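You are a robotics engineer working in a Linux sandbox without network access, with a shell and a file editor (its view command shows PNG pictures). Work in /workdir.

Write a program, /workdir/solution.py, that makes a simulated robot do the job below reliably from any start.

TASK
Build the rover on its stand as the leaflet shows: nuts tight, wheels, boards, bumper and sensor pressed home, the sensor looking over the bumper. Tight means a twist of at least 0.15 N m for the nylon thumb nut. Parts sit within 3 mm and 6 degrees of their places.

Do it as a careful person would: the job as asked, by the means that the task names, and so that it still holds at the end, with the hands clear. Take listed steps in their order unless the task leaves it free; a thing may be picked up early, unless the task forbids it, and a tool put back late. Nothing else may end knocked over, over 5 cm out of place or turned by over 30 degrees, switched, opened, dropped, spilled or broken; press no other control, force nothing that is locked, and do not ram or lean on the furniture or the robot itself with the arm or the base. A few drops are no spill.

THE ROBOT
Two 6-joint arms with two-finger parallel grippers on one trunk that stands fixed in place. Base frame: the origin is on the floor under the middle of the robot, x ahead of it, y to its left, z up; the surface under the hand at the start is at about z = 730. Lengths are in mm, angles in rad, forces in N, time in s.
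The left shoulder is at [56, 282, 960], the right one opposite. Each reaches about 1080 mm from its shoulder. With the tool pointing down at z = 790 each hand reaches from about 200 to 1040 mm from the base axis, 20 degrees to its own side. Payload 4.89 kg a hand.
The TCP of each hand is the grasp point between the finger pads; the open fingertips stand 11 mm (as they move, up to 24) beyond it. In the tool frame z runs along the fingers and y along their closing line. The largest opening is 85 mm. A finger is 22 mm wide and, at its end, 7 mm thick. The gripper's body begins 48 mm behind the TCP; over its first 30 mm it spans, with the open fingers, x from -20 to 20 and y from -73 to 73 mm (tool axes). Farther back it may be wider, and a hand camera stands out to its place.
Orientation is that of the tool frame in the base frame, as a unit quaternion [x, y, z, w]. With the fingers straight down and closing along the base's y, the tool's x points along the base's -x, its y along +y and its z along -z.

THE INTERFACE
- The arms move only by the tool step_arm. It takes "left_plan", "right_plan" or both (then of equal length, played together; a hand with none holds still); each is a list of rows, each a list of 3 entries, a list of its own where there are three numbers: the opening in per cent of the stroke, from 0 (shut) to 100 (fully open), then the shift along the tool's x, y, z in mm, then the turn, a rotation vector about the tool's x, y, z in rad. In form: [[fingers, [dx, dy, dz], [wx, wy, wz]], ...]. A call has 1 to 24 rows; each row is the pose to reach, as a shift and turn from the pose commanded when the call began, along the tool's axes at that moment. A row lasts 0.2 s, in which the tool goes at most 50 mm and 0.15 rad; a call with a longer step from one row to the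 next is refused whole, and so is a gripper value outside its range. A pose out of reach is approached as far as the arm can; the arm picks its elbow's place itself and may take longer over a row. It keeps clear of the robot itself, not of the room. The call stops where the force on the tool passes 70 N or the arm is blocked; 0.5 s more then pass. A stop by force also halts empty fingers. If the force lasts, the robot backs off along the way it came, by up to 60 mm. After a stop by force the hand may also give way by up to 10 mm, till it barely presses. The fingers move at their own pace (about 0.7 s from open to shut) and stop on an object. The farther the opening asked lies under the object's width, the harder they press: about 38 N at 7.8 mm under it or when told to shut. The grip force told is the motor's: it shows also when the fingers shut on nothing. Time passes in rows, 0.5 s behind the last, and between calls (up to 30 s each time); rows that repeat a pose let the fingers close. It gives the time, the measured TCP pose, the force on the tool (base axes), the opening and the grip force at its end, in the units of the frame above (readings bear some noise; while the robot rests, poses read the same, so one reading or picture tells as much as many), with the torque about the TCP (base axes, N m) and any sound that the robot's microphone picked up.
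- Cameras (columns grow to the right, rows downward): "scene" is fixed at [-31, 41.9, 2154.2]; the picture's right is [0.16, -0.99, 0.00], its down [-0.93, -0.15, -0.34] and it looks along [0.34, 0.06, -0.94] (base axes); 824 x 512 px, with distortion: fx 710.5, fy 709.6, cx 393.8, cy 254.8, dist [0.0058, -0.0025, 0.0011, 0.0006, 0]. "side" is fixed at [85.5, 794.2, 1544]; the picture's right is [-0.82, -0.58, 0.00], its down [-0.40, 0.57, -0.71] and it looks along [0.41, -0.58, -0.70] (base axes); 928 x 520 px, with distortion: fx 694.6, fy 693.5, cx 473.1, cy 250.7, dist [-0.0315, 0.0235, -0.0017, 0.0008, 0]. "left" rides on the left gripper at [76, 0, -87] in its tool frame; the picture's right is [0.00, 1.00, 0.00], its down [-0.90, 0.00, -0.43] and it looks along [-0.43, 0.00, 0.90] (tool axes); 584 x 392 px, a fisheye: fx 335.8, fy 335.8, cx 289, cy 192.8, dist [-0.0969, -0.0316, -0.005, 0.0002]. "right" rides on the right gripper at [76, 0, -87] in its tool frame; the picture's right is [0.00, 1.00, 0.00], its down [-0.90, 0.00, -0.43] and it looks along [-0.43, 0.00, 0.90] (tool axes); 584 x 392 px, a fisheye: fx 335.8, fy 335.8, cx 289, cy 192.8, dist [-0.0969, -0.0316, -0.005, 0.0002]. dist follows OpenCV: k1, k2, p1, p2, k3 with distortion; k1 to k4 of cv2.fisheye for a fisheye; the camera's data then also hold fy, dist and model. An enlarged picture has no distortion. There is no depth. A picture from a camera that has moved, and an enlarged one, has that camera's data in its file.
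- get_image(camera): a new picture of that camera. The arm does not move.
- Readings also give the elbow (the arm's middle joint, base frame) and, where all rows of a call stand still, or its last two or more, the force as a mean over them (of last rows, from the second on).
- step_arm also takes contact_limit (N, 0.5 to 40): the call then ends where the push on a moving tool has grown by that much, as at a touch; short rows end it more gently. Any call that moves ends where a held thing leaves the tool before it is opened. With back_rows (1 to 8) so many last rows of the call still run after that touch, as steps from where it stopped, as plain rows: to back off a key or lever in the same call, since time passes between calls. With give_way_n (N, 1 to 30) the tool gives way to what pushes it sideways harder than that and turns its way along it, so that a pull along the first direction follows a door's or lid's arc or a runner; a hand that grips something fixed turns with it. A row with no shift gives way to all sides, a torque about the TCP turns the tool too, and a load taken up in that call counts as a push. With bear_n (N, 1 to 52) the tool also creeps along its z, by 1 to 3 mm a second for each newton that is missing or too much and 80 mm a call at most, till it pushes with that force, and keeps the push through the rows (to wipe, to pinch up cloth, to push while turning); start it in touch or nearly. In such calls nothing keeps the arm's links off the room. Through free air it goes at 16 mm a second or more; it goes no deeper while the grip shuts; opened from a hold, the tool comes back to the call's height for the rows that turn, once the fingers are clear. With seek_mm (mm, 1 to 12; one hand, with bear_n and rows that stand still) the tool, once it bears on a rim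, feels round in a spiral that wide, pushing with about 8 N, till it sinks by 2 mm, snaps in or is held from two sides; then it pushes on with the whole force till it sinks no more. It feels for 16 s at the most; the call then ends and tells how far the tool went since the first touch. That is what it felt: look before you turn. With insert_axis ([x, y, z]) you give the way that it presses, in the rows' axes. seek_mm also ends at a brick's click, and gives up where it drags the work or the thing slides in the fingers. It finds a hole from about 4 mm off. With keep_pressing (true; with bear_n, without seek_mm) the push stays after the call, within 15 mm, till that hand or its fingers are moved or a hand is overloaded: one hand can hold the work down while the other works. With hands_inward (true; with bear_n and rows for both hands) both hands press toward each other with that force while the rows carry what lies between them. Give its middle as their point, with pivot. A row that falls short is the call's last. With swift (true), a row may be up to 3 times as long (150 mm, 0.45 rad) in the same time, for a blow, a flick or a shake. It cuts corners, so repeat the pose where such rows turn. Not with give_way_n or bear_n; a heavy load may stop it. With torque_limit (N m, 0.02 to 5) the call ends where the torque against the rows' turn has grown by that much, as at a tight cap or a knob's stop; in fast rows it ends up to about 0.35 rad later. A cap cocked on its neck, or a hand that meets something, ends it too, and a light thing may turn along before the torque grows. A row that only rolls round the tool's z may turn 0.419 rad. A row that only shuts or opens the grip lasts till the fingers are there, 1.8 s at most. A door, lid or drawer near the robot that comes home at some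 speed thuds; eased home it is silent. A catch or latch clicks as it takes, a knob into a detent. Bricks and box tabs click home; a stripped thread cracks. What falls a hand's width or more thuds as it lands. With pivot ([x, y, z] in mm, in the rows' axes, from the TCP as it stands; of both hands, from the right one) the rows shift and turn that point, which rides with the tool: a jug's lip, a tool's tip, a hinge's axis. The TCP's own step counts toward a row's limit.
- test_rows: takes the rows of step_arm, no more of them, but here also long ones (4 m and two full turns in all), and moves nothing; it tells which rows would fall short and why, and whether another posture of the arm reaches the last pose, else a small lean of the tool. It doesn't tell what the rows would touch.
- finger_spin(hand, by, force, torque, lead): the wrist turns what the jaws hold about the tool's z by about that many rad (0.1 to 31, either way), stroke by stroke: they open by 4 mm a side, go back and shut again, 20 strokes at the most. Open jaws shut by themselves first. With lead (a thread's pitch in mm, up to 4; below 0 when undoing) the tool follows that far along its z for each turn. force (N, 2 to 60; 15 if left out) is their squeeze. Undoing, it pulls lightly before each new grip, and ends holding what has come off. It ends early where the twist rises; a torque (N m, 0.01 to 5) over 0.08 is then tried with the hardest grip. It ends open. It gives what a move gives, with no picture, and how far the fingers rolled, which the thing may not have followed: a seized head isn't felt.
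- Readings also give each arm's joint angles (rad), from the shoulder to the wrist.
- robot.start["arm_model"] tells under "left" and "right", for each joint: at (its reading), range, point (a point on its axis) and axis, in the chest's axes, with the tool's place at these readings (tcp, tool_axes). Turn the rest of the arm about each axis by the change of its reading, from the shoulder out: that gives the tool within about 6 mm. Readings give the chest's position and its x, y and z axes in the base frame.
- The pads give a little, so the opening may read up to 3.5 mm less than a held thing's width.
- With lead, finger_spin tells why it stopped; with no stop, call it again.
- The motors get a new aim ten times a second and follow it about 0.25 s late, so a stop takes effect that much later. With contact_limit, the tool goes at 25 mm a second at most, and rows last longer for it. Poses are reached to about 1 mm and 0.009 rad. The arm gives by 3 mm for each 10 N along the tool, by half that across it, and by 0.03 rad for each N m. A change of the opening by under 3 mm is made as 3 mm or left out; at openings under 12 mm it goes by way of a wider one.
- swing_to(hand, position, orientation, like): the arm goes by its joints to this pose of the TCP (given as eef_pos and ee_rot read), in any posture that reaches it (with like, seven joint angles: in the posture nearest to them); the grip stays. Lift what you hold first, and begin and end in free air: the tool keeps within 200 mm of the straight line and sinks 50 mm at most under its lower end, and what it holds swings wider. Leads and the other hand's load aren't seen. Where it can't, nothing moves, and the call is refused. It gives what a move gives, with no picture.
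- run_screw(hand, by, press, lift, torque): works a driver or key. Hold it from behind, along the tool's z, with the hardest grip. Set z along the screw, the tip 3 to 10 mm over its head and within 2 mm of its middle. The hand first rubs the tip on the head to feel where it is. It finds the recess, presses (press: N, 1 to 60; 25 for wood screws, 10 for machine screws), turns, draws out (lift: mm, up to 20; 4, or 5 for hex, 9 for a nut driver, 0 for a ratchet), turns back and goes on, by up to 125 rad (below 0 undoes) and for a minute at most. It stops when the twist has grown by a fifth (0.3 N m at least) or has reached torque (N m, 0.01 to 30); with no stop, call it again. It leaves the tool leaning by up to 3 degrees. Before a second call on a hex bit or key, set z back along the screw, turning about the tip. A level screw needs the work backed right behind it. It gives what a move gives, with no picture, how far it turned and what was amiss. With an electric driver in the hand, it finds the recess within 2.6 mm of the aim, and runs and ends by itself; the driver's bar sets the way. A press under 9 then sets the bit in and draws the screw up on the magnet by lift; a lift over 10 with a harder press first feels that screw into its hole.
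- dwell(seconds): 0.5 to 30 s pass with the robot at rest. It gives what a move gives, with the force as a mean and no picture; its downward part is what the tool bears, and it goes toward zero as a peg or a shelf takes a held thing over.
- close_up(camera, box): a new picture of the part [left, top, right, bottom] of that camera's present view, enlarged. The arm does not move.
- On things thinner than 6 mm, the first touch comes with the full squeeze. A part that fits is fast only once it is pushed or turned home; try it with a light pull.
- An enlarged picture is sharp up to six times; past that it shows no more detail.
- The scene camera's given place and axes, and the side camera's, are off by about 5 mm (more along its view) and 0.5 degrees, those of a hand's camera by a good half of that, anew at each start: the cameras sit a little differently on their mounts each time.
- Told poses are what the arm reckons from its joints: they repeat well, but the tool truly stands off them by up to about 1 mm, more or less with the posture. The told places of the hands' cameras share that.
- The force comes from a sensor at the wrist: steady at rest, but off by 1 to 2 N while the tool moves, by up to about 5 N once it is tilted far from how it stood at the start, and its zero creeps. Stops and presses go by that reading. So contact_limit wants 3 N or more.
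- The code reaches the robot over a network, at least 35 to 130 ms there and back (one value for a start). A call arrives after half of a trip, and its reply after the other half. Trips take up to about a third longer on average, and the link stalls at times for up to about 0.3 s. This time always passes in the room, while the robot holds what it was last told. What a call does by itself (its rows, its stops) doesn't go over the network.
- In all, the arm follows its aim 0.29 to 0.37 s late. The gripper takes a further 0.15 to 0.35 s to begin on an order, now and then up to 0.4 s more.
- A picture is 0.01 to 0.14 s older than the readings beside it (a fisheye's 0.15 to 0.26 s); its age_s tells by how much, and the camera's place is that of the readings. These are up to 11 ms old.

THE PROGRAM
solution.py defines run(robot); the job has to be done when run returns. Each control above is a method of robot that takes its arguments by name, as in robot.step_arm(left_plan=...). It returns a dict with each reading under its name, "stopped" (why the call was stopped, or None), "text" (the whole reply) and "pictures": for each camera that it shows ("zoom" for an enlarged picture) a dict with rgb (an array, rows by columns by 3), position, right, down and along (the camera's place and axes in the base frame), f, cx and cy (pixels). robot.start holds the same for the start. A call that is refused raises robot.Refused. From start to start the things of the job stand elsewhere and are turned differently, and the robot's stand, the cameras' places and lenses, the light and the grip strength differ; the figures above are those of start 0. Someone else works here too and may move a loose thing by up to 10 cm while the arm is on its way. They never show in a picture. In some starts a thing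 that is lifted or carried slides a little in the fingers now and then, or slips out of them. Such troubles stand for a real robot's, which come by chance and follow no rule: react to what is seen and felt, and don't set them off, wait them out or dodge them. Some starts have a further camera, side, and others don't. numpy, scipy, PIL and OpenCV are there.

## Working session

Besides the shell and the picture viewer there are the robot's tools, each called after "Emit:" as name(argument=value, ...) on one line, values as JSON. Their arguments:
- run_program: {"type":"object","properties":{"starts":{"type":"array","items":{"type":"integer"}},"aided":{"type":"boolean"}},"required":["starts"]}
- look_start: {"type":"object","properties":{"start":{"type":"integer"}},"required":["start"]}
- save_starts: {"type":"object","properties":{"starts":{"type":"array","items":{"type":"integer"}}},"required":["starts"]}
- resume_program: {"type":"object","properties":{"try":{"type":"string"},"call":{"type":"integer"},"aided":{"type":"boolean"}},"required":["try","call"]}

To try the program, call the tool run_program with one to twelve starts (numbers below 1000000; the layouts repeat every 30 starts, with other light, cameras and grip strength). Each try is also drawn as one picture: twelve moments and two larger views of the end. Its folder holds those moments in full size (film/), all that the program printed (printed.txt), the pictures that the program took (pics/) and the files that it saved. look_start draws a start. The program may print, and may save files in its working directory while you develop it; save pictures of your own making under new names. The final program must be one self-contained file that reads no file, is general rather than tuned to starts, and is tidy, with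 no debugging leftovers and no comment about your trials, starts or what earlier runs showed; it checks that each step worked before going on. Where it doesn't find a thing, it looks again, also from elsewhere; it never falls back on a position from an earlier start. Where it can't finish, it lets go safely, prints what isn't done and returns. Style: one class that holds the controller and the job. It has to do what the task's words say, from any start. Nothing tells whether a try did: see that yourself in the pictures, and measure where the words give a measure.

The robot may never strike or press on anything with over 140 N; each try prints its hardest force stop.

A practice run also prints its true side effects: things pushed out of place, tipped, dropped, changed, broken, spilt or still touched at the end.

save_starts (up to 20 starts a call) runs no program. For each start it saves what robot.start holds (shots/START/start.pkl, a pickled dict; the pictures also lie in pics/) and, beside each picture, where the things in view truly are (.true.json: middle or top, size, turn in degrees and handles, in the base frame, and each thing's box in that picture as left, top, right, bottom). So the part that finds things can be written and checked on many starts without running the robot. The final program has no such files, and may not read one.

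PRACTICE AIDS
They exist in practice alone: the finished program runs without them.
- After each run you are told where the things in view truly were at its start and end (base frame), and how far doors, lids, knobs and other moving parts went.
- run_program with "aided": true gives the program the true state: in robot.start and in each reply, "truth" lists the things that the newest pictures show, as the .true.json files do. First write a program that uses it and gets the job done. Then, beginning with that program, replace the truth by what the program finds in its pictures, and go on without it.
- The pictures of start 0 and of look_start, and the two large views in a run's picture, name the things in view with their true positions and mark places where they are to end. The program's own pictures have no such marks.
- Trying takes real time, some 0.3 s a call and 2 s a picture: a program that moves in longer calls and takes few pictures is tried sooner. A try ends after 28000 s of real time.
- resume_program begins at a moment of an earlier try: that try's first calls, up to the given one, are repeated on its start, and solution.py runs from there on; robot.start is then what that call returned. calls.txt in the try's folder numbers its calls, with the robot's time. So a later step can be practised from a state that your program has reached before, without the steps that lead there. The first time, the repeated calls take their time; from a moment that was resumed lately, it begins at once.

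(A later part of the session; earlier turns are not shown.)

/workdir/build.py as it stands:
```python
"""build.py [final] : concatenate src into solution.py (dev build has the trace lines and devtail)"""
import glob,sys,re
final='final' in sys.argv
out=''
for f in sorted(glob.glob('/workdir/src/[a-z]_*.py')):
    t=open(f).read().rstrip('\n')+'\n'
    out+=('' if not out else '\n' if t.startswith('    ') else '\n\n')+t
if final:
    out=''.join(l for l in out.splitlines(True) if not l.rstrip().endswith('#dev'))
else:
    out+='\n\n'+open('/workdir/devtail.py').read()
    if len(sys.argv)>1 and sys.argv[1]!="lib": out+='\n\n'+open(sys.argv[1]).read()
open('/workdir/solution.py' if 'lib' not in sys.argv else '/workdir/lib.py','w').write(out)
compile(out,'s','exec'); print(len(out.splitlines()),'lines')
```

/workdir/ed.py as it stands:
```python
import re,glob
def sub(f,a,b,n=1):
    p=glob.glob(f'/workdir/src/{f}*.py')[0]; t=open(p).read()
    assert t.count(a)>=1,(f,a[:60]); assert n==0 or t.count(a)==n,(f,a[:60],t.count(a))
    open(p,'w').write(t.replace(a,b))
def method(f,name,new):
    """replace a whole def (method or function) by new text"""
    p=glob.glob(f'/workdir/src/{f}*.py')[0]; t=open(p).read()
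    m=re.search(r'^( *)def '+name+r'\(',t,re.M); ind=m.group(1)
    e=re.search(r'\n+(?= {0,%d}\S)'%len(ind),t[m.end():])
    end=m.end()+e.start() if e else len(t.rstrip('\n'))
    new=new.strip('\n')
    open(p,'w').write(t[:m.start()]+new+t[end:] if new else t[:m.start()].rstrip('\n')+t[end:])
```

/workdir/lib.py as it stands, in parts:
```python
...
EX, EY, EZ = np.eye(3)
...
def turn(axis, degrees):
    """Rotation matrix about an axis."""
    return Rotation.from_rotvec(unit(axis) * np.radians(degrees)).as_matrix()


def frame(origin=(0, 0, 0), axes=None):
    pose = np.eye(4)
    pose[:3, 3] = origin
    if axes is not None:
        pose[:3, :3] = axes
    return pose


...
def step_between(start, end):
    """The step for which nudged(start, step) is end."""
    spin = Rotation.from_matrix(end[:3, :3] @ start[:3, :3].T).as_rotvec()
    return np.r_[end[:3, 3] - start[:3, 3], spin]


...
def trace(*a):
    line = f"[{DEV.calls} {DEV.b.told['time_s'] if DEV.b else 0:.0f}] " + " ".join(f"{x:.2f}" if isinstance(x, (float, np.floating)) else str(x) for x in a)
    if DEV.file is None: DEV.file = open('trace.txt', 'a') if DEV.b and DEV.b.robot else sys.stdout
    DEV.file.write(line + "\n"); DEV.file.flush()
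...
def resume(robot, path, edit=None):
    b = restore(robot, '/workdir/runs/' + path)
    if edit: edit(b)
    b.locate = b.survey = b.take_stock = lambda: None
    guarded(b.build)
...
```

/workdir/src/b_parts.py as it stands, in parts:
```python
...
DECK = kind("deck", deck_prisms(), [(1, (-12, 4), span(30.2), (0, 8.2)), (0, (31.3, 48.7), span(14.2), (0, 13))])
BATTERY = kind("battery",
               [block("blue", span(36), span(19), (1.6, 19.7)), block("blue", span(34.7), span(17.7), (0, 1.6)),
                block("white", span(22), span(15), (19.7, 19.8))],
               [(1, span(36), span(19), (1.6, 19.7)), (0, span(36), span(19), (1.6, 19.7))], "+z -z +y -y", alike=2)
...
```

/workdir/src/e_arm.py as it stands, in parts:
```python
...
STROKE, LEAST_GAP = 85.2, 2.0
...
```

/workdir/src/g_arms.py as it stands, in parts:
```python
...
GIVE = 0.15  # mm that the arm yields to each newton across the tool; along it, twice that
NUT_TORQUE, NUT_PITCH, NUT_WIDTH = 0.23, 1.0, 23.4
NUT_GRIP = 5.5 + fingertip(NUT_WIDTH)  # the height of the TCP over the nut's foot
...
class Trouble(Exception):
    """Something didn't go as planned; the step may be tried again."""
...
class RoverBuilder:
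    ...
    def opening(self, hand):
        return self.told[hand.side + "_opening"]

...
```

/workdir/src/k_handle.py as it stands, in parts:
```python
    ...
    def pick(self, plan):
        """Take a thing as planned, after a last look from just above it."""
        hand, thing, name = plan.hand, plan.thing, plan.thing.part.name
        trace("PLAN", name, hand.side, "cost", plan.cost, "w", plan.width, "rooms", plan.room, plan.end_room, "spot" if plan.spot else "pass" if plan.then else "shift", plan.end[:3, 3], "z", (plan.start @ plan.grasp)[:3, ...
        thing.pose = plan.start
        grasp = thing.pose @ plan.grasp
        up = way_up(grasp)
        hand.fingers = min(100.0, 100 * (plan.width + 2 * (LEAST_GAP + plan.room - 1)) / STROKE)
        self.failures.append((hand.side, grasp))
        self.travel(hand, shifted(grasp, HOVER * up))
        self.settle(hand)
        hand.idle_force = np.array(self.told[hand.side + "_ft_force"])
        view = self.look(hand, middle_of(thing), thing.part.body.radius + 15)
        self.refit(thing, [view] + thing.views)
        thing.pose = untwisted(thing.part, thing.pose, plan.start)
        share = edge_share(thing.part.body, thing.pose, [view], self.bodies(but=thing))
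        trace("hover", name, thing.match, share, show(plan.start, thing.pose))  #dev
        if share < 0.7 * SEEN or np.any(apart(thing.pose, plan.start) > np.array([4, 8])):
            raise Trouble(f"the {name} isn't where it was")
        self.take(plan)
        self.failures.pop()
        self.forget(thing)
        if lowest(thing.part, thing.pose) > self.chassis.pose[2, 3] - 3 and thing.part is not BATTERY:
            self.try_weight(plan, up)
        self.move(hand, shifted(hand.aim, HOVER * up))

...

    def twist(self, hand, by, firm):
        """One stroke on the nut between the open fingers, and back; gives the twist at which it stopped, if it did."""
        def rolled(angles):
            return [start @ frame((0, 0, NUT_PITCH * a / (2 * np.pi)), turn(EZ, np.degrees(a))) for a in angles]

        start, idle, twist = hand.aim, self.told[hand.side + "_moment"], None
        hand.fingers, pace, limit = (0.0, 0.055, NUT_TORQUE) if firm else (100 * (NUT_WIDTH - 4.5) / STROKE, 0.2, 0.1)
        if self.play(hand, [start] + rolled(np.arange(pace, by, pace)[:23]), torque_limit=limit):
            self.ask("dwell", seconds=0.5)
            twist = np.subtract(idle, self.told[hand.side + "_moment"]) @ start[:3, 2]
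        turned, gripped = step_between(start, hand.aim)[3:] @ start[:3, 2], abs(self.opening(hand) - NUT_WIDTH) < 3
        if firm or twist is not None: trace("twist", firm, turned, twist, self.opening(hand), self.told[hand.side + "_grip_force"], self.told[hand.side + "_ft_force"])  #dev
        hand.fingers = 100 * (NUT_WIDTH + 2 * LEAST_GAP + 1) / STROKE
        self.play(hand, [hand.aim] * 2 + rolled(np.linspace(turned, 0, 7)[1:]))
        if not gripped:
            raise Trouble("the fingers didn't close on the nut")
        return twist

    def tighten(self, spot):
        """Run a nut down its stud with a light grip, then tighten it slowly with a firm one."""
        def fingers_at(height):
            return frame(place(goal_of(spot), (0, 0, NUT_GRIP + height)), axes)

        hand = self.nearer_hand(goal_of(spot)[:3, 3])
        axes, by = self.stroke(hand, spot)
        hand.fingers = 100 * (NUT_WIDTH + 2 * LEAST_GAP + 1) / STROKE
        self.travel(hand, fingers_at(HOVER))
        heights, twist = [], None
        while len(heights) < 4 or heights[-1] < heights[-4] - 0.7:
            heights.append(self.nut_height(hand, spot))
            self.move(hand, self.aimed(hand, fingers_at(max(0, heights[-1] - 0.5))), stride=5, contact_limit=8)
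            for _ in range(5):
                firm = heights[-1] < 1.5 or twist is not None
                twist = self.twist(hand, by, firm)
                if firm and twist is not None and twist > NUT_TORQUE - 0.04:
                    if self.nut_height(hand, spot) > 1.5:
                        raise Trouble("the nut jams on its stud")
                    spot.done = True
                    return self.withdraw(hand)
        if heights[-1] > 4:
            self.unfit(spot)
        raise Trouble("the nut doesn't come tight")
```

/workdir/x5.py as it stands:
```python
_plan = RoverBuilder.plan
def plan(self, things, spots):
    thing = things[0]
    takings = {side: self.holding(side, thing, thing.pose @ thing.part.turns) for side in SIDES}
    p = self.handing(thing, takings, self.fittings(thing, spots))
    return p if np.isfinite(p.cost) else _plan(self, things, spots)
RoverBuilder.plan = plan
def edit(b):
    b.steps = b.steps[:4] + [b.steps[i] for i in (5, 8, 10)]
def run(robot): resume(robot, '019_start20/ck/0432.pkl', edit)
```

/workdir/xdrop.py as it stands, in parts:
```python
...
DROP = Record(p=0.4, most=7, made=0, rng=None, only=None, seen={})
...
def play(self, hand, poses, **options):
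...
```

Emit:
run_program(starts=[24,25,26,27])

```text
start 24: the program ran to its end; ended at 3449 s after 1858 calls; force stops 0; side effects: none; picture: runs/023_start24/film.png
truly, at the start (base frame, mm): battery pack middle [508.0, -124.0, 751.0], turned -73.0 degrees; gear motor middle [693.0, 367.0, 757.0], turned 137.0 degrees; gear motor middle [446.0, 229.0, 757.0], turned 145.0 degrees; gear motor middle [445.0, 337.0, 757.0], turned -25.0 degrees; gear motor middle [807.0, 244.0, 746.0], turned -131.0 degrees; top deck middle [658.0, 190.0, 749.0], turned -92.0 degrees; head servo middle [730.0, 108.0, 758.0], turned -162.0 degrees; rover wheel middle [485.0, -231.0, 751.0], turned 27.0 degrees; rover wheel middle [493.0, -347.0, 751.0], turned -44.0 degrees; rover wheel middle [721.0, -213.0, 751.0], turned 104.0 degrees; rover wheel middle [616.0, -332.0, 751.0], turned -90.0 degrees; nylon thumb nut middle [580.0, 297.0, 748.0], turned -53.0 degrees; nylon thumb nut middle [448.0, 78.0, 748.0], turned 29.0 degrees; drive controller middle [782.0, -340.0, 742.0], turned -49.0 degrees; motor driver board middle [716.0, -289.0, 752.0], turned 0.0 degrees; remote receiver middle [734.0, -145.0, 750.0], turned -71.0 degrees
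truly, at the end (base frame, mm): battery pack middle [631.0, -5.0, 784.0], turned -99.0 degrees; gear motor middle [597.0, 54.0, 785.0], turned -10.0 degrees; gear motor middle [682.0, 40.0, 785.0], turned 171.0 degrees; gear motor middle [581.0, -50.0, 785.0], turned -9.0 degrees; gear motor middle [666.0, -63.0, 785.0], turned 171.0 degrees; top deck middle [632.0, -5.0, 805.0], turned -99.0 degrees; head servo middle [507.0, 232.0, 758.0], turned 47.0 degrees; rover wheel middle [579.0, 73.0, 785.0], turned 170.0 degrees; rover wheel middle [706.0, 54.0, 785.0], turned 171.0 degrees; rover wheel middle [558.0, -63.0, 785.0], turned 171.0 degrees; rover wheel middle [684.0, -83.0, 785.0], turned 171.0 degrees; nylon thumb nut middle [560.0, 6.0, 807.0], turned -84.0 degrees; nylon thumb nut middle [448.0, 78.0, 748.0], turned 29.0 degrees; drive controller middle [782.0, -340.0, 742.0], turned -50.0 degrees; motor driver board middle [716.0, -289.0, 752.0], turned 0.0 degrees; remote receiver middle [587.0, -232.0, 750.0], turned -70.0 degrees
Trouble: injected drop of the battery
Trouble: injected drop of the motor
Trouble: injected drop of the wheel
Trouble: injected drop of the deck
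Trouble: injected drop of the nut
Trouble: the nut doesn't come tight
Trouble: the nut doesn't come tight
Trouble: the nut doesn't come tight
Trouble: the nut doesn't come tight
Trouble: the nut doesn't come tight
Trouble: the nut doesn't come tight
Trouble: the nut doesn't come tight
Trouble: the nut doesn't come tight
Trouble: the nut doesn't come tight
Trouble: the nut doesn't come tight
Trouble: the nut doesn't come tight
Trouble: the nut doesn't come tight
Trouble: the nut doesn't come tight
Trouble: the nut doesn't come tight
Stopped: too much has gone wrong
Not done: nut, nut, controller, receiver, motor driver, servo, sensor, bumper

start 25: the program ran to its end; ended at 3490 s after 1888 calls; force stops 0; side effects: none; picture: runs/023_start25/film.png
truly, at the start (base frame, mm): battery pack middle [545.0, -34.0, 751.0], turned -53.0 degrees; gear motor middle [597.0, 480.0, 757.0], turned 52.0 degrees; gear motor middle [793.0, 419.0, 752.0], turned 139.0 degrees; gear motor middle [455.0, 325.0, 757.0], turned 156.0 degrees; gear motor middle [677.0, 501.0, 753.0], turned -34.0 degrees; top deck middle [659.0, 290.0, 749.0], turned -92.0 degrees; head servo middle [475.0, 174.0, 758.0], turned -55.0 degrees; rover wheel middle [524.0, -140.0, 751.0], turned -90.0 degrees; rover wheel middle [500.0, -221.0, 751.0], turned 159.0 degrees; rover wheel middle [609.0, -154.0, 751.0], turned 96.0 degrees; rover wheel middle [632.0, -243.0, 751.0], turned -59.0 degrees; nylon thumb nut middle [600.0, 402.0, 748.0], turned -85.0 degrees; nylon thumb nut middle [577.0, 193.0, 748.0], turned -102.0 degrees; drive controller middle [730.0, -248.0, 748.0], turned 139.0 degrees; motor driver board middle [792.0, -164.0, 741.0], turned 148.0 degrees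; remote receiver middle [688.0, -61.0, 750.0], turned 120.0 degrees
truly, at the end (base frame, mm): battery pack middle [642.0, 77.0, 784.0], turned -95.0 degrees; gear motor middle [691.0, 126.0, 785.0], turned 174.0 degrees; gear motor middle [594.0, 29.0, 785.0], turned -6.0 degrees; gear motor middle [604.0, 134.0, 785.0], turned -6.0 degrees; gear motor middle [680.0, 21.0, 785.0], turned 174.0 degrees; top deck middle [642.0, 77.0, 805.0], turned -95.0 degrees; head servo middle [475.0, 174.0, 758.0], turned -55.0 degrees; rover wheel middle [585.0, 153.0, 785.0], turned 174.0 degrees; rover wheel middle [713.0, 140.0, 785.0], turned -6.0 degrees; rover wheel middle [572.0, 15.0, 785.0], turned 174.0 degrees; rover wheel middle [699.0, 2.0, 785.0], turned 174.0 degrees; nylon thumb nut middle [714.0, 71.0, 807.0], turned -18.0 degrees; nylon thumb nut middle [508.0, 276.0, 748.0], turned 92.0 degrees; drive controller middle [730.0, -248.0, 748.0], turned 139.0 degrees; motor driver board middle [792.0, -164.0, 741.0], turned 148.0 degrees; remote receiver middle [688.0, -61.0, 750.0], turned 120.0 degrees
Trouble: injected drop of the battery
Trouble: injected drop of the motor
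Trouble: injected drop of the wheel
Trouble: injected drop of the deck
Trouble: the nut doesn't come tight
Trouble: the nut doesn't come tight
Trouble: the nut doesn't come tight
Trouble: the nut doesn't come tight
Trouble: the nut doesn't come tight
Trouble: the nut doesn't come tight
Trouble: the nut doesn't come tight
Trouble: the nut doesn't come tight
Trouble: the nut doesn't come tight
Trouble: the nut doesn't come tight
Trouble: the nut doesn't come tight
Trouble: the nut doesn't come tight
Trouble: the nut doesn't come tight
Trouble: the nut doesn't come tight
Trouble: the nut doesn't come tight
Stopped: too much has gone wrong
Not done: nut, nut, controller, receiver, motor driver, servo, sensor, bumper

start 26: the program ran to its end; ended at 3230 s after 1646 calls; force stops 0; side effects: none; picture: runs/023_start26/film.png
truly, at the start (base frame, mm): battery pack middle [451.0, -156.0, 751.0], turned 86.0 degrees; gear motor middle [455.0, 419.0, 741.0], turned 8.0 degrees; gear motor middle [490.0, 280.0, 757.0], turned -7.0 degrees; gear motor middle [687.0, 373.0, 757.0], turned 118.0 degrees; gear motor middle [752.0, 257.0, 746.0], turned 80.0 degrees; top deck middle [608.0, 190.0, 749.0], turned -92.0 degrees; head servo middle [451.0, 86.0, 758.0], turned -27.0 degrees; rover wheel middle [474.0, -240.0, 751.0], turned -90.0 degrees; rover wheel middle [439.0, -319.0, 751.0], turned 91.0 degrees; rover wheel middle [592.0, -207.0, 751.0], turned -55.0 degrees; rover wheel middle [566.0, -332.0, 751.0], turned -90.0 degrees; nylon thumb nut middle [421.0, 335.0, 748.0], turned -170.0 degrees; nylon thumb nut middle [525.0, 102.0, 748.0], turned 42.0 degrees; drive controller middle [640.0, -300.0, 748.0], turned -47.0 degrees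; motor driver board middle [728.0, -351.0, 746.0], turned 45.0 degrees; remote receiver middle [695.0, -227.0, 750.0], turned 1.0 degrees
truly, at the end (base frame, mm): battery pack middle [594.0, -28.0, 784.0], turned 82.0 degrees; gear motor middle [559.0, 31.0, 785.0], turned -9.0 degrees; gear motor middle [645.0, 18.0, 785.0], turned 172.0 degrees; gear motor middle [629.0, -86.0, 785.0], turned 171.0 degrees; gear motor middle [543.0, -73.0, 785.0], turned -8.0 degrees; top deck middle [593.0, -28.0, 805.0], turned -98.0 degrees; head servo middle [451.0, 86.0, 758.0], turned -27.0 degrees; rover wheel middle [541.0, 50.0, 785.0], turned -9.0 degrees; rover wheel middle [668.0, 31.0, 785.0], turned 171.0 degrees; rover wheel middle [520.0, -86.0, 785.0], turned -8.0 degrees; rover wheel middle [647.0, -105.0, 785.0], turned 171.0 degrees; nylon thumb nut middle [665.0, -38.0, 807.0], turned -22.0 degrees; nylon thumb nut middle [492.0, 43.0, 748.0], turned 162.0 degrees; drive controller middle [640.0, -300.0, 748.0], turned -47.0 degrees; motor driver board middle [727.0, -352.0, 746.0], turned 43.0 degrees; remote receiver middle [695.0, -227.0, 750.0], turned 1.0 degrees
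Trouble: injected drop of the battery
Trouble: injected drop of the nut
Trouble: the nut doesn't come tight
Trouble: the nut doesn't come tight
Trouble: the nut doesn't come tight
Trouble: the nut doesn't come tight
Trouble: the nut doesn't come tight
Trouble: the nut doesn't come tight
Trouble: the nut doesn't come tight
Trouble: the nut doesn't come tight
Trouble: the nut doesn't come tight
Trouble: the nut doesn't come tight
Trouble: the nut doesn't come tight
Trouble: the nut doesn't come tight
Trouble: the nut doesn't come tight
Trouble: the nut doesn't come tight
Stopped: too much has gone wrong
Not done: nut, nut, controller, receiver, motor driver, servo, sensor, bumper

start 27: the program ran to its end; ended at 3612 s after 1732 calls; force stops 0; side effects: none; picture: runs/023_start27/film.png
truly, at the start (base frame, mm): battery pack middle [685.0, -197.0, 751.0], turned -179.0 degrees; gear motor middle [516.0, 377.0, 757.0], turned -153.0 degrees; gear motor middle [588.0, 333.0, 757.0], turned -108.0 degrees; gear motor middle [677.0, 413.0, 746.0], turned -31.0 degrees; gear motor middle [760.0, 345.0, 757.0], turned -156.0 degrees; top deck middle [642.0, 190.0, 749.0], turned -165.0 degrees; head servo middle [409.0, 63.0, 736.0], turned -67.0 degrees; rover wheel middle [524.0, -240.0, 751.0], turned -90.0 degrees; rover wheel middle [491.0, -346.0, 751.0], turned 108.0 degrees; rover wheel middle [616.0, -240.0, 751.0], turned -90.0 degrees; rover wheel middle [598.0, -148.0, 751.0], turned -130.0 degrees; nylon thumb nut middle [451.0, 220.0, 748.0], turned 43.0 degrees; nylon thumb nut middle [453.0, 129.0, 748.0], turned 56.0 degrees; drive controller middle [780.0, -336.0, 742.0], turned 137.0 degrees; motor driver board middle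 [747.0, -260.0, 752.0], turned 168.0 degrees; remote receiver middle [698.0, -126.0, 750.0], turned -129.0 degrees
truly, at the end (base frame, mm): battery pack middle [640.0, -17.0, 784.0], turned 89.0 degrees; gear motor middle [683.0, -70.0, 785.0], turned 179.0 degrees; gear motor middle [684.0, 35.0, 785.0], turned 179.0 degrees; gear motor middle [596.0, -69.0, 785.0], turned -1.0 degrees; gear motor middle [597.0, 36.0, 785.0], turned -1.0 degrees; top deck middle [639.0, -17.0, 805.0], turned -90.0 degrees; head servo middle [409.0, 63.0, 736.0], turned -67.0 degrees; rover wheel middle [577.0, 53.0, 785.0], turned -1.0 degrees; rover wheel middle [705.0, 51.0, 785.0], turned 0.0 degrees; rover wheel middle [575.0, -85.0, 785.0], turned 179.0 degrees; rover wheel middle [703.0, -87.0, 785.0], turned -1.0 degrees; nylon thumb nut middle [451.0, 220.0, 748.0], turned 43.0 degrees; nylon thumb nut middle [712.0, -18.0, 807.0], turned 51.0 degrees; drive controller middle [780.0, -336.0, 742.0], turned 137.0 degrees; motor driver board middle [747.0, -260.0, 752.0], turned 168.0 degrees; remote receiver middle [694.0, -200.0, 750.0], turned 81.0 degrees
Trouble: injected drop of the wheel
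Trouble: injected drop of the deck
Trouble: the nut doesn't come tight
Trouble: the nut doesn't come tight
Trouble: the nut doesn't come tight
Trouble: the nut doesn't come tight
Trouble: the nut doesn't come tight
Trouble: the nut doesn't come tight
Trouble: the nut doesn't come tight
Trouble: the nut doesn't come tight
Trouble: the nut doesn't come tight
Trouble: the nut doesn't come tight
Trouble: the nut doesn't come tight
Trouble: the nut doesn't come tight
Trouble: the nut doesn't come tight
Trouble: the nut doesn't come tight
Trouble: the nut doesn't come tight
Stopped: too much has gone wrong
Not done: nut, nut, controller, receiver, motor driver, servo, sensor, bumper
```

```bash
cd /workdir/runs; for s in 24 27; do grep -E "twist|\] nut |STOP|TROUBLE" 023_start$s/trace.txt | grep -A32 -m1 "\] nut " | cut -c1-200; done
```

```text
[719 1443] nut [0.68 0.73 0.72 0.72 0.73] [4.91 5.2  5.23 5.28 5.3 ]
[732 1472] nut [0.91 0.91 0.91 0.91 0.91] [4.73 4.76 4.76 4.77 4.78]
[745 1501] nut [0.9 0.9 0.9 0.9 0.9] [4.12 4.14 4.15 4.15 4.16]
[758 1530] nut [0.68 0.68 0.68 0.7  0.69] [2.95 2.99 3.07 3.11 3.2 ]
[771 1559] nut [0.67 0.72 0.72 0.71 0.28] [1.62 1.83 1.89 1.98 4.92]
[784 1588] nut [0.87 0.87 0.87 0.87 0.33] [ 0.98  0.99  1.01  1.05 10.49]
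[786 1596] twist True 1.27 None 22.50 32.90 [3.7, -3.1, 1.5]
[788 1604] twist True 1.27 None 22.50 33.60 [3.4, -3.8, 1.8]
[790 1613] twist True 1.27 None 22.50 32.80 [3.9, -2.8, 1.8]
[792 1622] twist True 1.27 None 22.10 32.80 [3.2, -0.7, 1.9]
[794 1631] twist True 1.27 None 22.10 32.70 [2.7, 0.2, 1.6]
[797 1634] nut [0.83 0.83 0.83 0.27 0.32] [-0.03 -0.03 -0.    2.88 10.12]
[799 1642] twist True 1.27 None 22.10 33.10 [2.9, -2.7, 1.5]
[801 1649] STOP stopped in row 11 (left hand): the torque grew by the amount asked; the commanded pose is now the measured one [ 0.93 42.94]
[802 1650] twist True 0.52 -0.06 22.10 33.10 [1.6, -0.4, 1.4]
[804 1654] STOP stopped in row 4 (left hand): the torque grew by the amount asked; the commanded pose is now the measured one [ 0.56 71.41]
[805 1655] twist True 0.02 -0.02 22.50 33.00 [2.0, 0.6, 1.9]
[807 1660] STOP stopped in row 3 (left hand): the torque grew by the amount asked; the commanded pose is now the measured one [ 0.78 71.52]
[808 1661] twist True 0.02 -0.06 22.10 32.80 [2.0, -1.8, 1.9]
[810 1665] STOP stopped in row 4 (left hand): the torque grew by the amount asked; the commanded pose is now the measured one [ 0.76 71.26]
[811 1666] twist True 0.02 -0.08 22.10 32.80 [3.0, -2.8, 1.6]
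[814 1670] nut [0.82 0.82 0.83 0.24 0.31] [-0.35 -0.32 -0.26  4.63  9.72]
[816 1673] STOP stopped in row 4 (left hand): the torque grew by the amount asked; the commanded pose is now the measured one [ 1.2  70.36]
[817 1674] twist True 0.04 -0.08 22.10 32.80 [2.1, -3.1, 1.1]
[819 1679] STOP stopped in row 4 (left hand): the torque grew by the amount asked; the commanded pose is now the measured one [ 1.   69.75]
[820 1680] twist True 0.05 -0.12 22.10 32.80 [1.8, 0.1, 1.4]
[822 1684] STOP stopped in row 4 (left hand): the torque grew by the amount asked; the commanded pose is now the measured one [ 0.75 70.25]
[823 1685] twist True 0.04 -0.10 22.10 32.60 [2.2, -2.6, 1.1]
[825 1690] STOP stopped in row 4 (left hand): the torque grew by the amount asked; the commanded pose is now the measured one [ 0.53 69.75]
[826 1691] twist True 0.05 0.02 22.10 33.20 [2.7, -0.5, 1.8]
[828 1696] STOP stopped in row 4 (left hand): the torque grew by the amount asked; the commanded pose is now the measured one [ 0.85 69.64]
[829 1697] twist True 0.05 -0.10 22.10 32.90 [2.6, -1.9, 1.6]
[832 1700] nut [0.83 0.83 0.83 0.24 0.34] [-0.33 -0.31 -0.28  4.83  9.99]
[519 1083] nut [0.18 0.83 0.83 0.84 0.83] [-2.23  6.05  6.1   6.12  6.13]
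[532 1115] nut [0.74 0.89 0.89 0.89 0.89] [4.4  4.84 4.84 4.85 4.86]
[545 1147] nut [0.65 0.67 0.69 0.67 0.64] [3.31 3.46 3.52 3.61 4.07]
[558 1178] nut [0.6  0.61 0.65 0.63 0.31] [2.17 2.22 2.37 2.66 5.7 ]
[571 1209] nut [0.68 0.7  0.67 0.47 0.22] [1.   1.05 1.26 2.39 8.46]
[573 1216] twist True 1.27 None 22.80 30.90 [3.0, -0.1, 0.1]
[575 1225] twist True 1.27 None 22.80 30.40 [2.6, -0.1, 0.3]
[577 1234] twist True 1.27 None 22.80 31.40 [3.1, -0.2, 0.7]
[579 1242] twist True 1.27 None 22.80 30.90 [0.8, -0.6, -0.1]
[581 1251] twist True 1.27 None 22.80 30.90 [3.4, 0.0, 0.5]
[584 1254] nut [0.63 0.64 0.56 0.31 0.3 ] [0.02 0.15 0.83 4.23 9.  ]
[586 1260] STOP stopped in row 8 (left hand): the torque grew by the amount asked; the commanded pose is now the measured one [ 0.41 52.79]
[587 1261] twist True 0.34 -0.05 22.80 30.50 [-0.2, 0.3, 0.4]
[589 1266] STOP stopped in row 5 (left hand): the torque grew by the amount asked; the commanded pose is now the measured one [ 0.47 66.36]
[590 1267] twist True 0.11 -0.06 22.10 30.60 [0.2, 0.6, 0.2]
[592 1272] STOP stopped in row 4 (left hand): the torque grew by the amount asked; the commanded pose is now the measured one [ 0.4  65.43]
[593 1273] twist True 0.12 -0.05 22.10 30.40 [-0.1, 0.6, 0.5]
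[595 1278] STOP stopped in row 4 (left hand): the torque grew by the amount asked; the commanded pose is now the measured one [ 0.69 65.67]
[596 1279] twist True 0.12 -0.04 22.10 30.70 [-0.3, 0.2, 0.1]
[598 1284] STOP stopped in row 4 (left hand): the torque grew by the amount asked; the commanded pose is now the measured one [ 0.37 66.13]
[599 1285] twist True 0.11 -0.06 22.10 30.30 [-0.3, 0.6, 0.1]
[602 1288] nut [0.66 0.67 0.62 0.33 0.37] [0.14 0.23 0.72 3.86 9.22]
[604 1292] STOP stopped in row 4 (left hand): the torque grew by the amount asked; the commanded pose is now the measured one [ 0.73 66.1 ]
[605 1293] twist True 0.11 -0.07 22.10 30.80 [-0.7, 0.7, -0.2]
[607 1298] STOP stopped in row 4 (left hand): the torque grew by the amount asked; the commanded pose is now the measured one [ 0.71 65.29]
[608 1299] twist True 0.13 -0.07 22.10 30.90 [-0.3, 1.0, 0.0]
[610 1304] STOP stopped in row 5 (left hand): the torque grew by the amount asked; the commanded pose is now the measured one [ 1.05 65.18]
[611 1305] twist True 0.13 -0.07 22.10 30.70 [-0.1, 0.5, 0.0]
[613 1310] STOP stopped in row 4 (left hand): the torque grew by the amount asked; the commanded pose is now the measured one [ 0.63 65.29]
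[614 1311] twist True 0.13 -0.06 22.10 30.60 [-0.3, 0.4, 0.2]
[616 1316] STOP stopped in row 4 (left hand): the torque grew by the amount asked; the commanded pose is now the measured one [ 0.56 65.18]
[617 1317] twist True 0.13 -0.06 21.40 30.40 [-0.1, 0.3, 0.4]
[620 1321] nut [0.63 0.64 0.59 0.3  0.37] [0.1  0.18 0.68 5.03 9.34]
```

```bash
cd /workdir/runs && for r in 01[89]* 023*; do grep gripped $r/trace.txt | awk '$4>5{s+=$6;n++}END{printf "%.1f ", s/n}'; done; echo; for s in 24 25 26 27; do echo == $s; grep -E "TROUBLE|INJECTED|found|gone|PLAN|weight|offered" 023_start$s/trace.txt | grep -v "come tight" | cut -c1-150 | awk '/INJECTED/{c=5} /TROUBLE|gone/{if(c<1)c=1} c-->0'; done
```

```text
28.7 38.6 44.8 36.8 32.9 36.7 32.7 28.4 32.7 43.5 37.6 30.7 
== 24
[89 188] INJECTED battery [639.41 -14.59 829.67] from rover [52.39 43.21 55.81]
[89 188] TROUBLE injected drop of the battery 
[95 195] found battery 0.78 [598.47 -49.12 795.33] up [0.02 0.   1.  ]
[104 209] PLAN battery right cost 0.03 w 38.00 rooms 4.00 4.00 shift [ 588.   -232.    741.57] z [ 0. -0. -1.] [ 0. -0. -1.] tip [0.  0.  2.2]
[127 250] PLAN battery right cost 0.20 w 38.00 rooms 4.00 4.00 spot [639.16 -14.32 774.07] z [ 0.  0. -1.] [ 0.  0. -1.] tip [0.  0.  8.2]
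[191 381] INJECTED motor [682.23  38.59 824.69] from rover [-37.54 -57.    50.17]
[191 381] TROUBLE injected drop of the motor 
[197 390] found motor 0.70 [682.32  32.02 798.22] up [-0.14 -0.72  0.68]
[206 402] PLAN motor left cost 1.30 w 64.00 rooms 4.00 4.00 shift [499.49 245.96 752.57] z [-0.17  0.21 -0.96] [-0.26  0.43 -0.87] tip [ 0.   -0.53  9
[213 419] weight [-0.1  0.4  0. ]
[431 859] INJECTED wheel [ 703.79 -114.2   813.63] from rover [-44.67 143.68  37.59]
[431 859] TROUBLE injected drop of the wheel 
[437 868] found wheel 0.67 [ 681.86 -131.77  765.85] up [-0.25 -0.48  0.84]
[446 884] PLAN wheel right cost 0.94 w 54.80 rooms 4.00 4.00 spot [704.2  -74.6  784.77] z [ 0.11  0.18 -0.98] [-0.18  0.71 -0.68] tip [3.99 0.   5.71
[486 967] PLAN wheel left cost 2.06 w 54.80 rooms 4.00 4.00 spot [576.49  44.36 784.38] z [-0.02 -0.5  -0.87] [ 0.13 -0.87 -0.48] tip [1.8  0.   6.59]
[567 1145] INJECTED deck [641.17 -14.2  837.68] from rover [ -3.23 -34.17  62.48]
[567 1145] TROUBLE injected drop of the deck 
[573 1153] found deck 0.84 [643.07  14.71 807.43] up [-0.   -0.03 -1.  ]
[582 1168] PLAN deck left cost 0.00 w 17.40 rooms 4.00 4.00 shift [636.   200.   744.07] z [-0.    0.03 -1.  ] [-0.  0. -1.] tip [40.  -0.   1.5]
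[589 1187] weight [ 1.5 -0.9  1.2]
[650 1302] INJECTED nut [570.03 -14.68 836.58] from rover [ 69.78 -65.44  61.51]
[650 1302] TROUBLE injected drop of the nut 
[658 1317] found nut 0.56 [581.16  32.49 803.63] up [-0.2   0.98 -0.09]
[668 1336] PLAN nut right cost 2.14 w 22.60 rooms 4.00 4.00 shift [ 516.   -300.    741.67] z [-0.09  0.7  -0.71] [-0.   -0.71 -0.71] tip [0.95 0.   8
[676 1356] weight [-0.3 -0.2 -0.1]
== 25
[89 190] INJECTED battery [638.88  85.1  809.78] from rover [ 5.26  6.58 35.88]
[89 190] TROUBLE injected drop of the battery 
[98 203] found battery 0.83 [635.25  81.99 793.15] up [-0.12 -0.17  0.98]
[107 218] PLAN battery right cost 0.19 w 38.00 rooms 4.00 4.00 shift [ 704.   -144.    741.47] z [-0.09 -0.17 -0.98] [ 0. -0. -1.] tip [0.  0.  6.7]
[130 265] PLAN battery right cost 0.33 w 38.00 rooms 4.00 4.00 spot [639.25  85.19 773.97] z [-0.  0. -1.] [ 0.  0. -1.] tip [0.  0.  9.7]
[281 566] INJECTED motor [597.31  32.96 831.05] from rover [45.87 41.29 58.51]
[281 566] TROUBLE injected drop of the motor 
[288 578] found motor 0.74 [597.83  38.35 788.33] up [-0.15 -0.73 -0.67]
[297 590] PLAN motor right cost 1.23 w 64.00 rooms 4.00 4.00 shift [ 714.73 -156.33  752.47] z [ 0.11  0.22 -0.97] [-0.33  0.38 -0.87] tip [0.   0.77 
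[304 606] weight [-0.2 -0.4 -0.1]
[400 796] INJECTED wheel [575.12 -11.98 805.99] from rover [ 80.06 142.83  29.97]
[400 796] TROUBLE injected drop of the wheel 
[406 805] found wheel 0.53 [588.44  -8.31 769.15] up [-0.99 -0.1  -0.  ]
[415 816] PLAN wheel right cost 1.38 w 54.80 rooms 2.00 4.00 shift [ 525.73 -239.37  769.22] z [-0.04  0.66 -0.75] [ 0.   -0.06 -1.  ] tip [-2.5  0.  
[438 861] PLAN wheel right cost 1.50 w 54.80 rooms 4.00 4.00 spot [575.14  26.98 785.4 ] z [-0.13 -0.48 -0.87] [ 0.13  0.87 -0.48] tip [1.8  0.   6.59
[586 1168] INJECTED deck [640.28  84.46 839.27] from rover [ -1.07 -11.44  63.01]
[586 1168] TROUBLE injected drop of the deck 
[593 1180] found deck 0.84 [642.51 114.05 807.5 ] up [-0.   -0.03 -1.  ]
[603 1201] PLAN deck left cost 0.00 w 17.40 rooms 4.00 4.00 shift [636.   300.   743.97] z [-0.    0.03 -1.  ] [ 0. -0. -1.] tip [40.  -0.   1.5]
[610 1218] weight [0.3 0.5 0.6]
== 26
[89 192] INJECTED battery [589.73 -14.48 819.47] from rover [22.89 23.58 45.7 ]
[89 192] TROUBLE injected drop of the battery 
[96 204] found battery 0.82 [568.01 -32.93 794.94] up [ 0.03 -0.06  1.  ]
[106 223] PLAN battery right cost 0.08 w 38.00 rooms 4.00 4.00 shift [ 528.   -180.    741.37] z [ 0.   -0.06 -1.  ] [ 0. -0. -1.] tip [0.  0.  3.7]
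[129 267] PLAN battery right cost 0.20 w 38.00 rooms 4.00 4.00 spot [589.25 -14.74 773.87] z [ 0.  0. -1.] [ 0. -0. -1.] tip [0.  0.  8.2]
[477 1012] INJECTED nut [520.63 -14.49 835.47] from rover [ 98.02 -73.71  59.52]
[477 1012] TROUBLE injected drop of the nut 
[483 1022] found nut 0.74 [492.91  43.46 748.47] up [0. 0. 1.]
[493 1048] PLAN nut right cost 0.70 w 22.60 rooms 4.00 4.00 spot [664.24 -15.56 799.9 ] z [ 0.01  0.04 -1.  ] [-0.  0. -1.] tip [0.  0.  2.5]
== 27
[251 519] INJECTED wheel [ 574.29 -112.81  805.49] from rover [ 52.07 137.97  28.22]
[251 519] TROUBLE injected drop of the wheel 
[257 528] found wheel 0.52 [ 574.3  -114.07  764.36] up [ 0.31 -0.42  0.85]
[266 545] PLAN wheel right cost 0.94 w 54.80 rooms 4.00 4.00 spot [574.15 -73.92 785.11] z [-0.07  0.2  -0.98] [ 0.18  0.71 -0.68] tip [3.99 0.   5.71
[306 638] PLAN wheel right cost 1.62 w 54.80 rooms 4.00 4.00 spot [702.32 -74.25 784.99] z [ 0.03  0.5  -0.87] [-0.14  0.87 -0.48] tip [1.8  0.   6.59
[422 890] INJECTED deck [640.15 -16.28 838.98] from rover [ -4.7  -34.99  62.45]
[422 890] TROUBLE injected drop of the deck 
[429 903] found deck 0.81 [643.66  28.28 808.31] up [ 0.01  0.02 -1.  ]
[439 924] PLAN deck left cost 0.00 w 17.40 rooms 4.00 4.00 shift [636.   200.   743.88] z [-0.    0.03 -1.  ] [ 0. -0. -1.] tip [40.  -0.   1.5]
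[446 942] weight [ 0.2 -0.2  0.8]
```

```bash
cd /workdir && cat > e1.py <<'E'
from ed import *
method('k','twist','''
    def twist(self, hand, by, firm):
        """One stroke on the nut between the open fingers, and back; gives whether it met resistance, and the twist."""
        def rolled(angles):
            return [start @ frame((0, 0, NUT_PITCH * a / (2 * np.pi)), turn(EZ, np.degrees(a))) for a in angles]

        start, idle, twist = hand.aim, self.told[hand.side + "_moment"], 0.0
        hand.fingers, pace, limit = (0.0, 0.055, 0.13) if firm else (100 * (NUT_WIDTH - 4.5) / STROKE, 0.2, 0.1)
        stopped = self.play(hand, [start] + rolled(np.arange(pace, by, pace)[:23]), torque_limit=limit)
        turned = step_between(start, hand.aim)[3:] @ start[:3, 2]
        while firm and stopped and twist < NUT_TORQUE and turned + 0.04 < by:
            turned += 0.04
            self.play(hand, rolled([turned] * 3))
            twist = np.subtract(idle, self.told[hand.side + "_moment"]) @ start[:3, 2]
            trace("twist", turned, twist, self.opening(hand), self.told[hand.side + "_grip_force"], self.told[hand.side + "_ft_force"])  #dev
        gripped = abs(self.opening(hand) - NUT_WIDTH) < 3
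        hand.fingers = 100 * (NUT_WIDTH + 2 * LEAST_GAP + 1) / STROKE
        self.play(hand, [hand.aim] * 3 + rolled(np.linspace(turned, 0, 7)[1:]))
        if not gripped:
            raise Trouble("the fingers didn't close on the nut")
        return bool(stopped), twist
''')
sub('k','heights, twist = [], None','heights, resists = [], False')
sub('k','''                firm = heights[-1] < 1.5 or twist is not None
                twist = self.twist(hand, by, firm)
                if firm and twist is not None and twist > NUT_TORQUE - 0.04:
''','''                resists, twist = self.twist(hand, by, resists or heights[-1] < 1.5)
                if twist >= NUT_TORQUE:
''')
sub('g','NUT_WIDTH = 0.23,','NUT_WIDTH = 0.22,')
sub('k','and thing.part is not BATTERY:','and thing.part not in (BATTERY, DECK):')
E
python3 e1.py; cat xdrop.py > x5.py; cat >> x5.py <<'E'
DROP.p = 0.0
def edit(b):
    b.steps = b.steps[:5]
def run(robot): resume(robot, '019_start20/ck/0432.pkl', edit)
E
python3 build.py x5.py
```

```text
2311 lines
```

Emit:
resume_program(try="019_start20", call=432)

```text
start 20: the program ran to its end; ended at 1708 s after 350 calls; force stops 0; side effects: none; picture: runs/024_start20/film.png
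truly, at the start (base frame, mm): battery pack middle [639.0, -153.0, 751.0], turned 113.0 degrees; gear motor middle [589.0, 218.0, 757.0], turned -89.0 degrees; gear motor middle [531.0, 313.0, 754.0], turned -121.0 degrees; gear motor middle [892.0, 307.0, 752.0], turned 119.0 degrees; gear motor middle [629.0, 358.0, 757.0], turned 41.0 degrees; top deck middle [758.0, 190.0, 749.0], turned -92.0 degrees; head servo middle [764.0, 87.0, 758.0], turned 96.0 degrees; rover wheel middle [596.0, -260.0, 751.0], turned -179.0 degrees; rover wheel middle [623.0, -332.0, 751.0], turned -90.0 degrees; rover wheel middle [903.0, -337.0, 740.0], turned 22.0 degrees; rover wheel middle [815.0, -259.0, 751.0], turned 177.0 degrees; nylon thumb nut middle [767.0, 408.0, 741.0], turned 9.0 degrees; nylon thumb nut middle [576.0, 113.0, 748.0], turned 132.0 degrees; drive controller middle [806.0, -335.0, 748.0], turned -90.0 degrees; motor driver board middle [779.0, -125.0, 752.0], turned 179.0 degrees; remote receiver middle [710.0, -294.0, 750.0], turned 73.0 degrees
truly, at the end (base frame, mm): gear motor middle [777.0, -67.0, 785.0], turned 176.0 degrees; gear motor middle [692.0, -60.0, 785.0], turned -4.0 degrees; top deck middle [739.0, -10.0, 805.0], turned -94.0 degrees; head servo middle [617.0, 295.0, 758.0], turned 95.0 degrees; rover wheel middle [680.0, 63.0, 785.0], turned -4.0 degrees; rover wheel middle [670.0, -75.0, 785.0], turned 176.0 degrees; rover wheel middle [807.0, 53.0, 785.0], turned -4.0 degrees; rover wheel middle [797.0, -85.0, 785.0], turned -4.0 degrees; nylon thumb nut middle [667.0, -5.0, 807.0], turned 84.0 degrees; nylon thumb nut middle [810.0, -16.0, 807.0], turned -83.0 degrees; drive controller middle [806.0, -335.0, 748.0], turned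 -90.0 degrees; motor driver board middle [644.0, -193.0, 752.0], turned 29.0 degrees; remote receiver middle [710.0, -294.0, 750.0], turned 73.0 degrees; distance sensor middle [705.0, -232.0, 756.0], turned -164.0 degrees; front bumper middle [576.0, -15.0, 752.0], turned -90.0 degrees
Trouble: the nut doesn't sit properly on its stud
Trouble: the nut has been moved
The rover is built.
```

```bash
cd /workdir/runs/024_start20; cut -c1-150 trace.txt | grep -E "twist|\] nut|TROUBLE|PLAN|STOP|last" | head -70; cat printed.txt | tail -5
```

```text
[441 930] PLAN nut left cost 0.00 w 22.60 rooms 4.00 4.00 spot [669.19 -14.41 800.58] z [-0.  0. -1.] [-0.  0. -1.] tip [0.  0.  2.5]
[466 984] nut [0.12 0.1  0.1  0.12 0.11] [0.83 3.62 6.08 6.83 7.44]
[466 984] TROUBLE the nut doesn't sit properly on its stud 
[472 992] TROUBLE the nut has been moved 
[487 1020] PLAN nut left cost 0.00 w 22.60 rooms 4.00 4.00 shift [616.   188.   741.27] z [ 0.   -0.03 -1.  ] [ 0. -0. -1.] tip [0.  0.  2.5]
[512 1069] PLAN nut left cost 0.00 w 22.60 rooms 4.00 4.00 spot [813.35 -14.24 799.25] z [-0.  0. -1.] [-0.  0. -1.] tip [0.  0.  2.5]
[535 1116] nut [0.16 0.69 0.72 0.71 0.71] [-2.72  5.89  6.01  6.05  6.07]
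[548 1149] nut [0.51 0.56 0.55 0.6  0.58] [3.89 4.58 4.68 4.91 5.09]
[561 1182] nut [0.8  0.8  0.8  0.8  0.71] [3.46 3.49 3.51 3.53 3.92]
[574 1217] nut [0.74 0.76 0.77 0.74 0.35] [2.18 2.23 2.29 2.47 5.21]
[587 1250] nut [0.7  0.69 0.71 0.33 0.28] [0.82 0.88 1.04 3.35 7.88]
[600 1300] nut [0.61 0.61 0.59 0.32 0.29] [-0.05  0.05  0.52  4.08  8.37]
[602 1304] STOP stopped in row 4 (right hand): the torque grew by the amount asked; the commanded pose is now the measured one [ 0.65 66.2 ]
[603 1305] twist 0.15 0.08 22.00 33.20 [1.1, -1.4, 0.5]
[604 1307] twist 0.19 0.09 22.00 32.50 [0.6, 1.1, 0.4]
[605 1308] twist 0.23 0.10 22.00 32.70 [0.4, 1.1, 0.7]
[606 1310] twist 0.27 0.12 22.00 32.90 [-0.1, 0.5, 1.3]
[607 1311] twist 0.31 0.12 22.00 33.20 [-0.5, -0.3, 0.3]
[608 1312] twist 0.35 0.16 22.00 33.00 [-1.6, -2.9, 0.8]
[609 1314] twist 0.39 0.15 22.00 32.70 [1.3, -1.8, 0.7]
[610 1315] twist 0.43 0.17 22.00 32.70 [0.6, -1.6, -0.1]
[611 1316] twist 0.47 0.19 22.00 32.90 [-1.9, -3.4, 1.1]
[612 1318] twist 0.51 0.20 22.00 32.60 [0.8, -2.3, 0.3]
[613 1319] twist 0.55 0.22 22.00 33.20 [-1.9, -3.4, 1.3]
[614 1320] twist 0.59 0.21 22.00 32.90 [-0.2, -1.6, 0.7]
[615 1322] twist 0.63 0.23 22.00 32.70 [0.5, -1.9, 0.4]
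[618 1326] nut [0.6  0.62 0.65 0.32 0.27] [-0.04  0.08  0.38  4.33  8.11]
[620 1335] STOP None [6.48 0.47]
[630 1349] PLAN nut left cost 3.31 w 22.60 rooms 4.00 2.00 shift [616.   188.   741.27] z [ 0.08 -0.86 -0.5 ] [ 0.43  0.25 -0.87] tip [3.75 0.   5.49]
[653 1395] PLAN nut left cost 0.00 w 22.60 rooms 4.00 4.00 spot [669.73 -12.53 799.36] z [-0. -0. -1.] [-0.  0. -1.] tip [0.  0.  2.5]
[678 1446] nut [0.21 0.85 0.85 0.86 0.86] [-0.15  5.53  5.55  5.57  5.58]
[691 1477] nut [0.91 0.91 0.91 0.91 0.91] [4.62 4.67 4.67 4.68 4.69]
[704 1509] nut [0.88 0.88 0.88 0.88 0.88] [3.75 3.76 3.76 3.77 3.78]
[717 1541] nut [0.89 0.89 0.89 0.89 0.89] [2.73 2.74 2.75 2.76 2.8 ]
[730 1574] nut [0.86 0.87 0.86 0.86 0.25] [1.77 1.78 1.79 1.8  9.99]
[743 1605] nut [0.88 0.87 0.87 0.88 0.31] [ 0.8   0.81  0.82  0.9  10.21]
[756 1653] nut [0.89 0.89 0.89 0.27 0.34] [-0.2  -0.19 -0.17  3.83  9.69]
[760 1669] STOP stopped in row 15 (left hand): the torque grew by the amount asked; the commanded pose is now the measured one [ 0.72 29.31]
[761 1671] twist 0.74 0.09 22.00 33.10 [1.3, -3.1, 0.5]
[762 1672] twist 0.78 0.08 22.00 32.90 [-0.2, -0.3, 0.8]
[763 1673] twist 0.82 0.09 22.00 32.70 [-0.2, -0.1, 0.4]
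[764 1675] twist 0.86 0.11 22.00 33.40 [1.4, -3.1, 0.7]
[765 1676] twist 0.90 0.14 22.00 32.70 [-0.2, -0.3, 0.5]
[766 1678] twist 0.94 0.15 22.00 33.00 [-0.6, -4.0, 0.6]
[767 1679] twist 0.98 0.16 22.00 33.10 [-0.1, -1.0, 0.3]
[768 1680] twist 1.02 0.21 22.00 33.00 [-0.4, -0.5, 0.4]
[769 1682] twist 1.06 0.20 22.00 32.60 [0.0, -0.2, 0.3]
[770 1683] twist 1.10 0.27 22.00 32.60 [-0.4, -0.1, 0.5]
[773 1687] nut [0.88 0.88 0.88 0.24 0.39] [-0.41 -0.4  -0.37  4.61  9.68]
[781 1702] last wheel 0.66 [ 0.12 -0.63  0.24  0.06 -0.01  0.22]
[781 1702] last wheel 0.55 [ 0.1  -0.45  0.2  -0.06  0.01  0.02]
[781 1702] last wheel 0.63 [-0.13 -0.2   0.31  0.04 -0.    0.01]
[781 1702] last wheel 0.50 [-0.07 -0.41  0.22 -0.06  0.   -0.14]
[781 1702] last deck 0.90 [-0.    0.   -0.    0.03 -0.01  0.  ]
[781 1702] last nut 0.90 [-0.06 -0.24  0.07  0.02  0.    0.  ]
[781 1702] last nut 0.91 [-0.23 -0.4  -0.05  0.02 -0.01  0.  ]
Trouble: the nut doesn't sit properly on its stud
Trouble: the nut has been moved
The rover is built.
```

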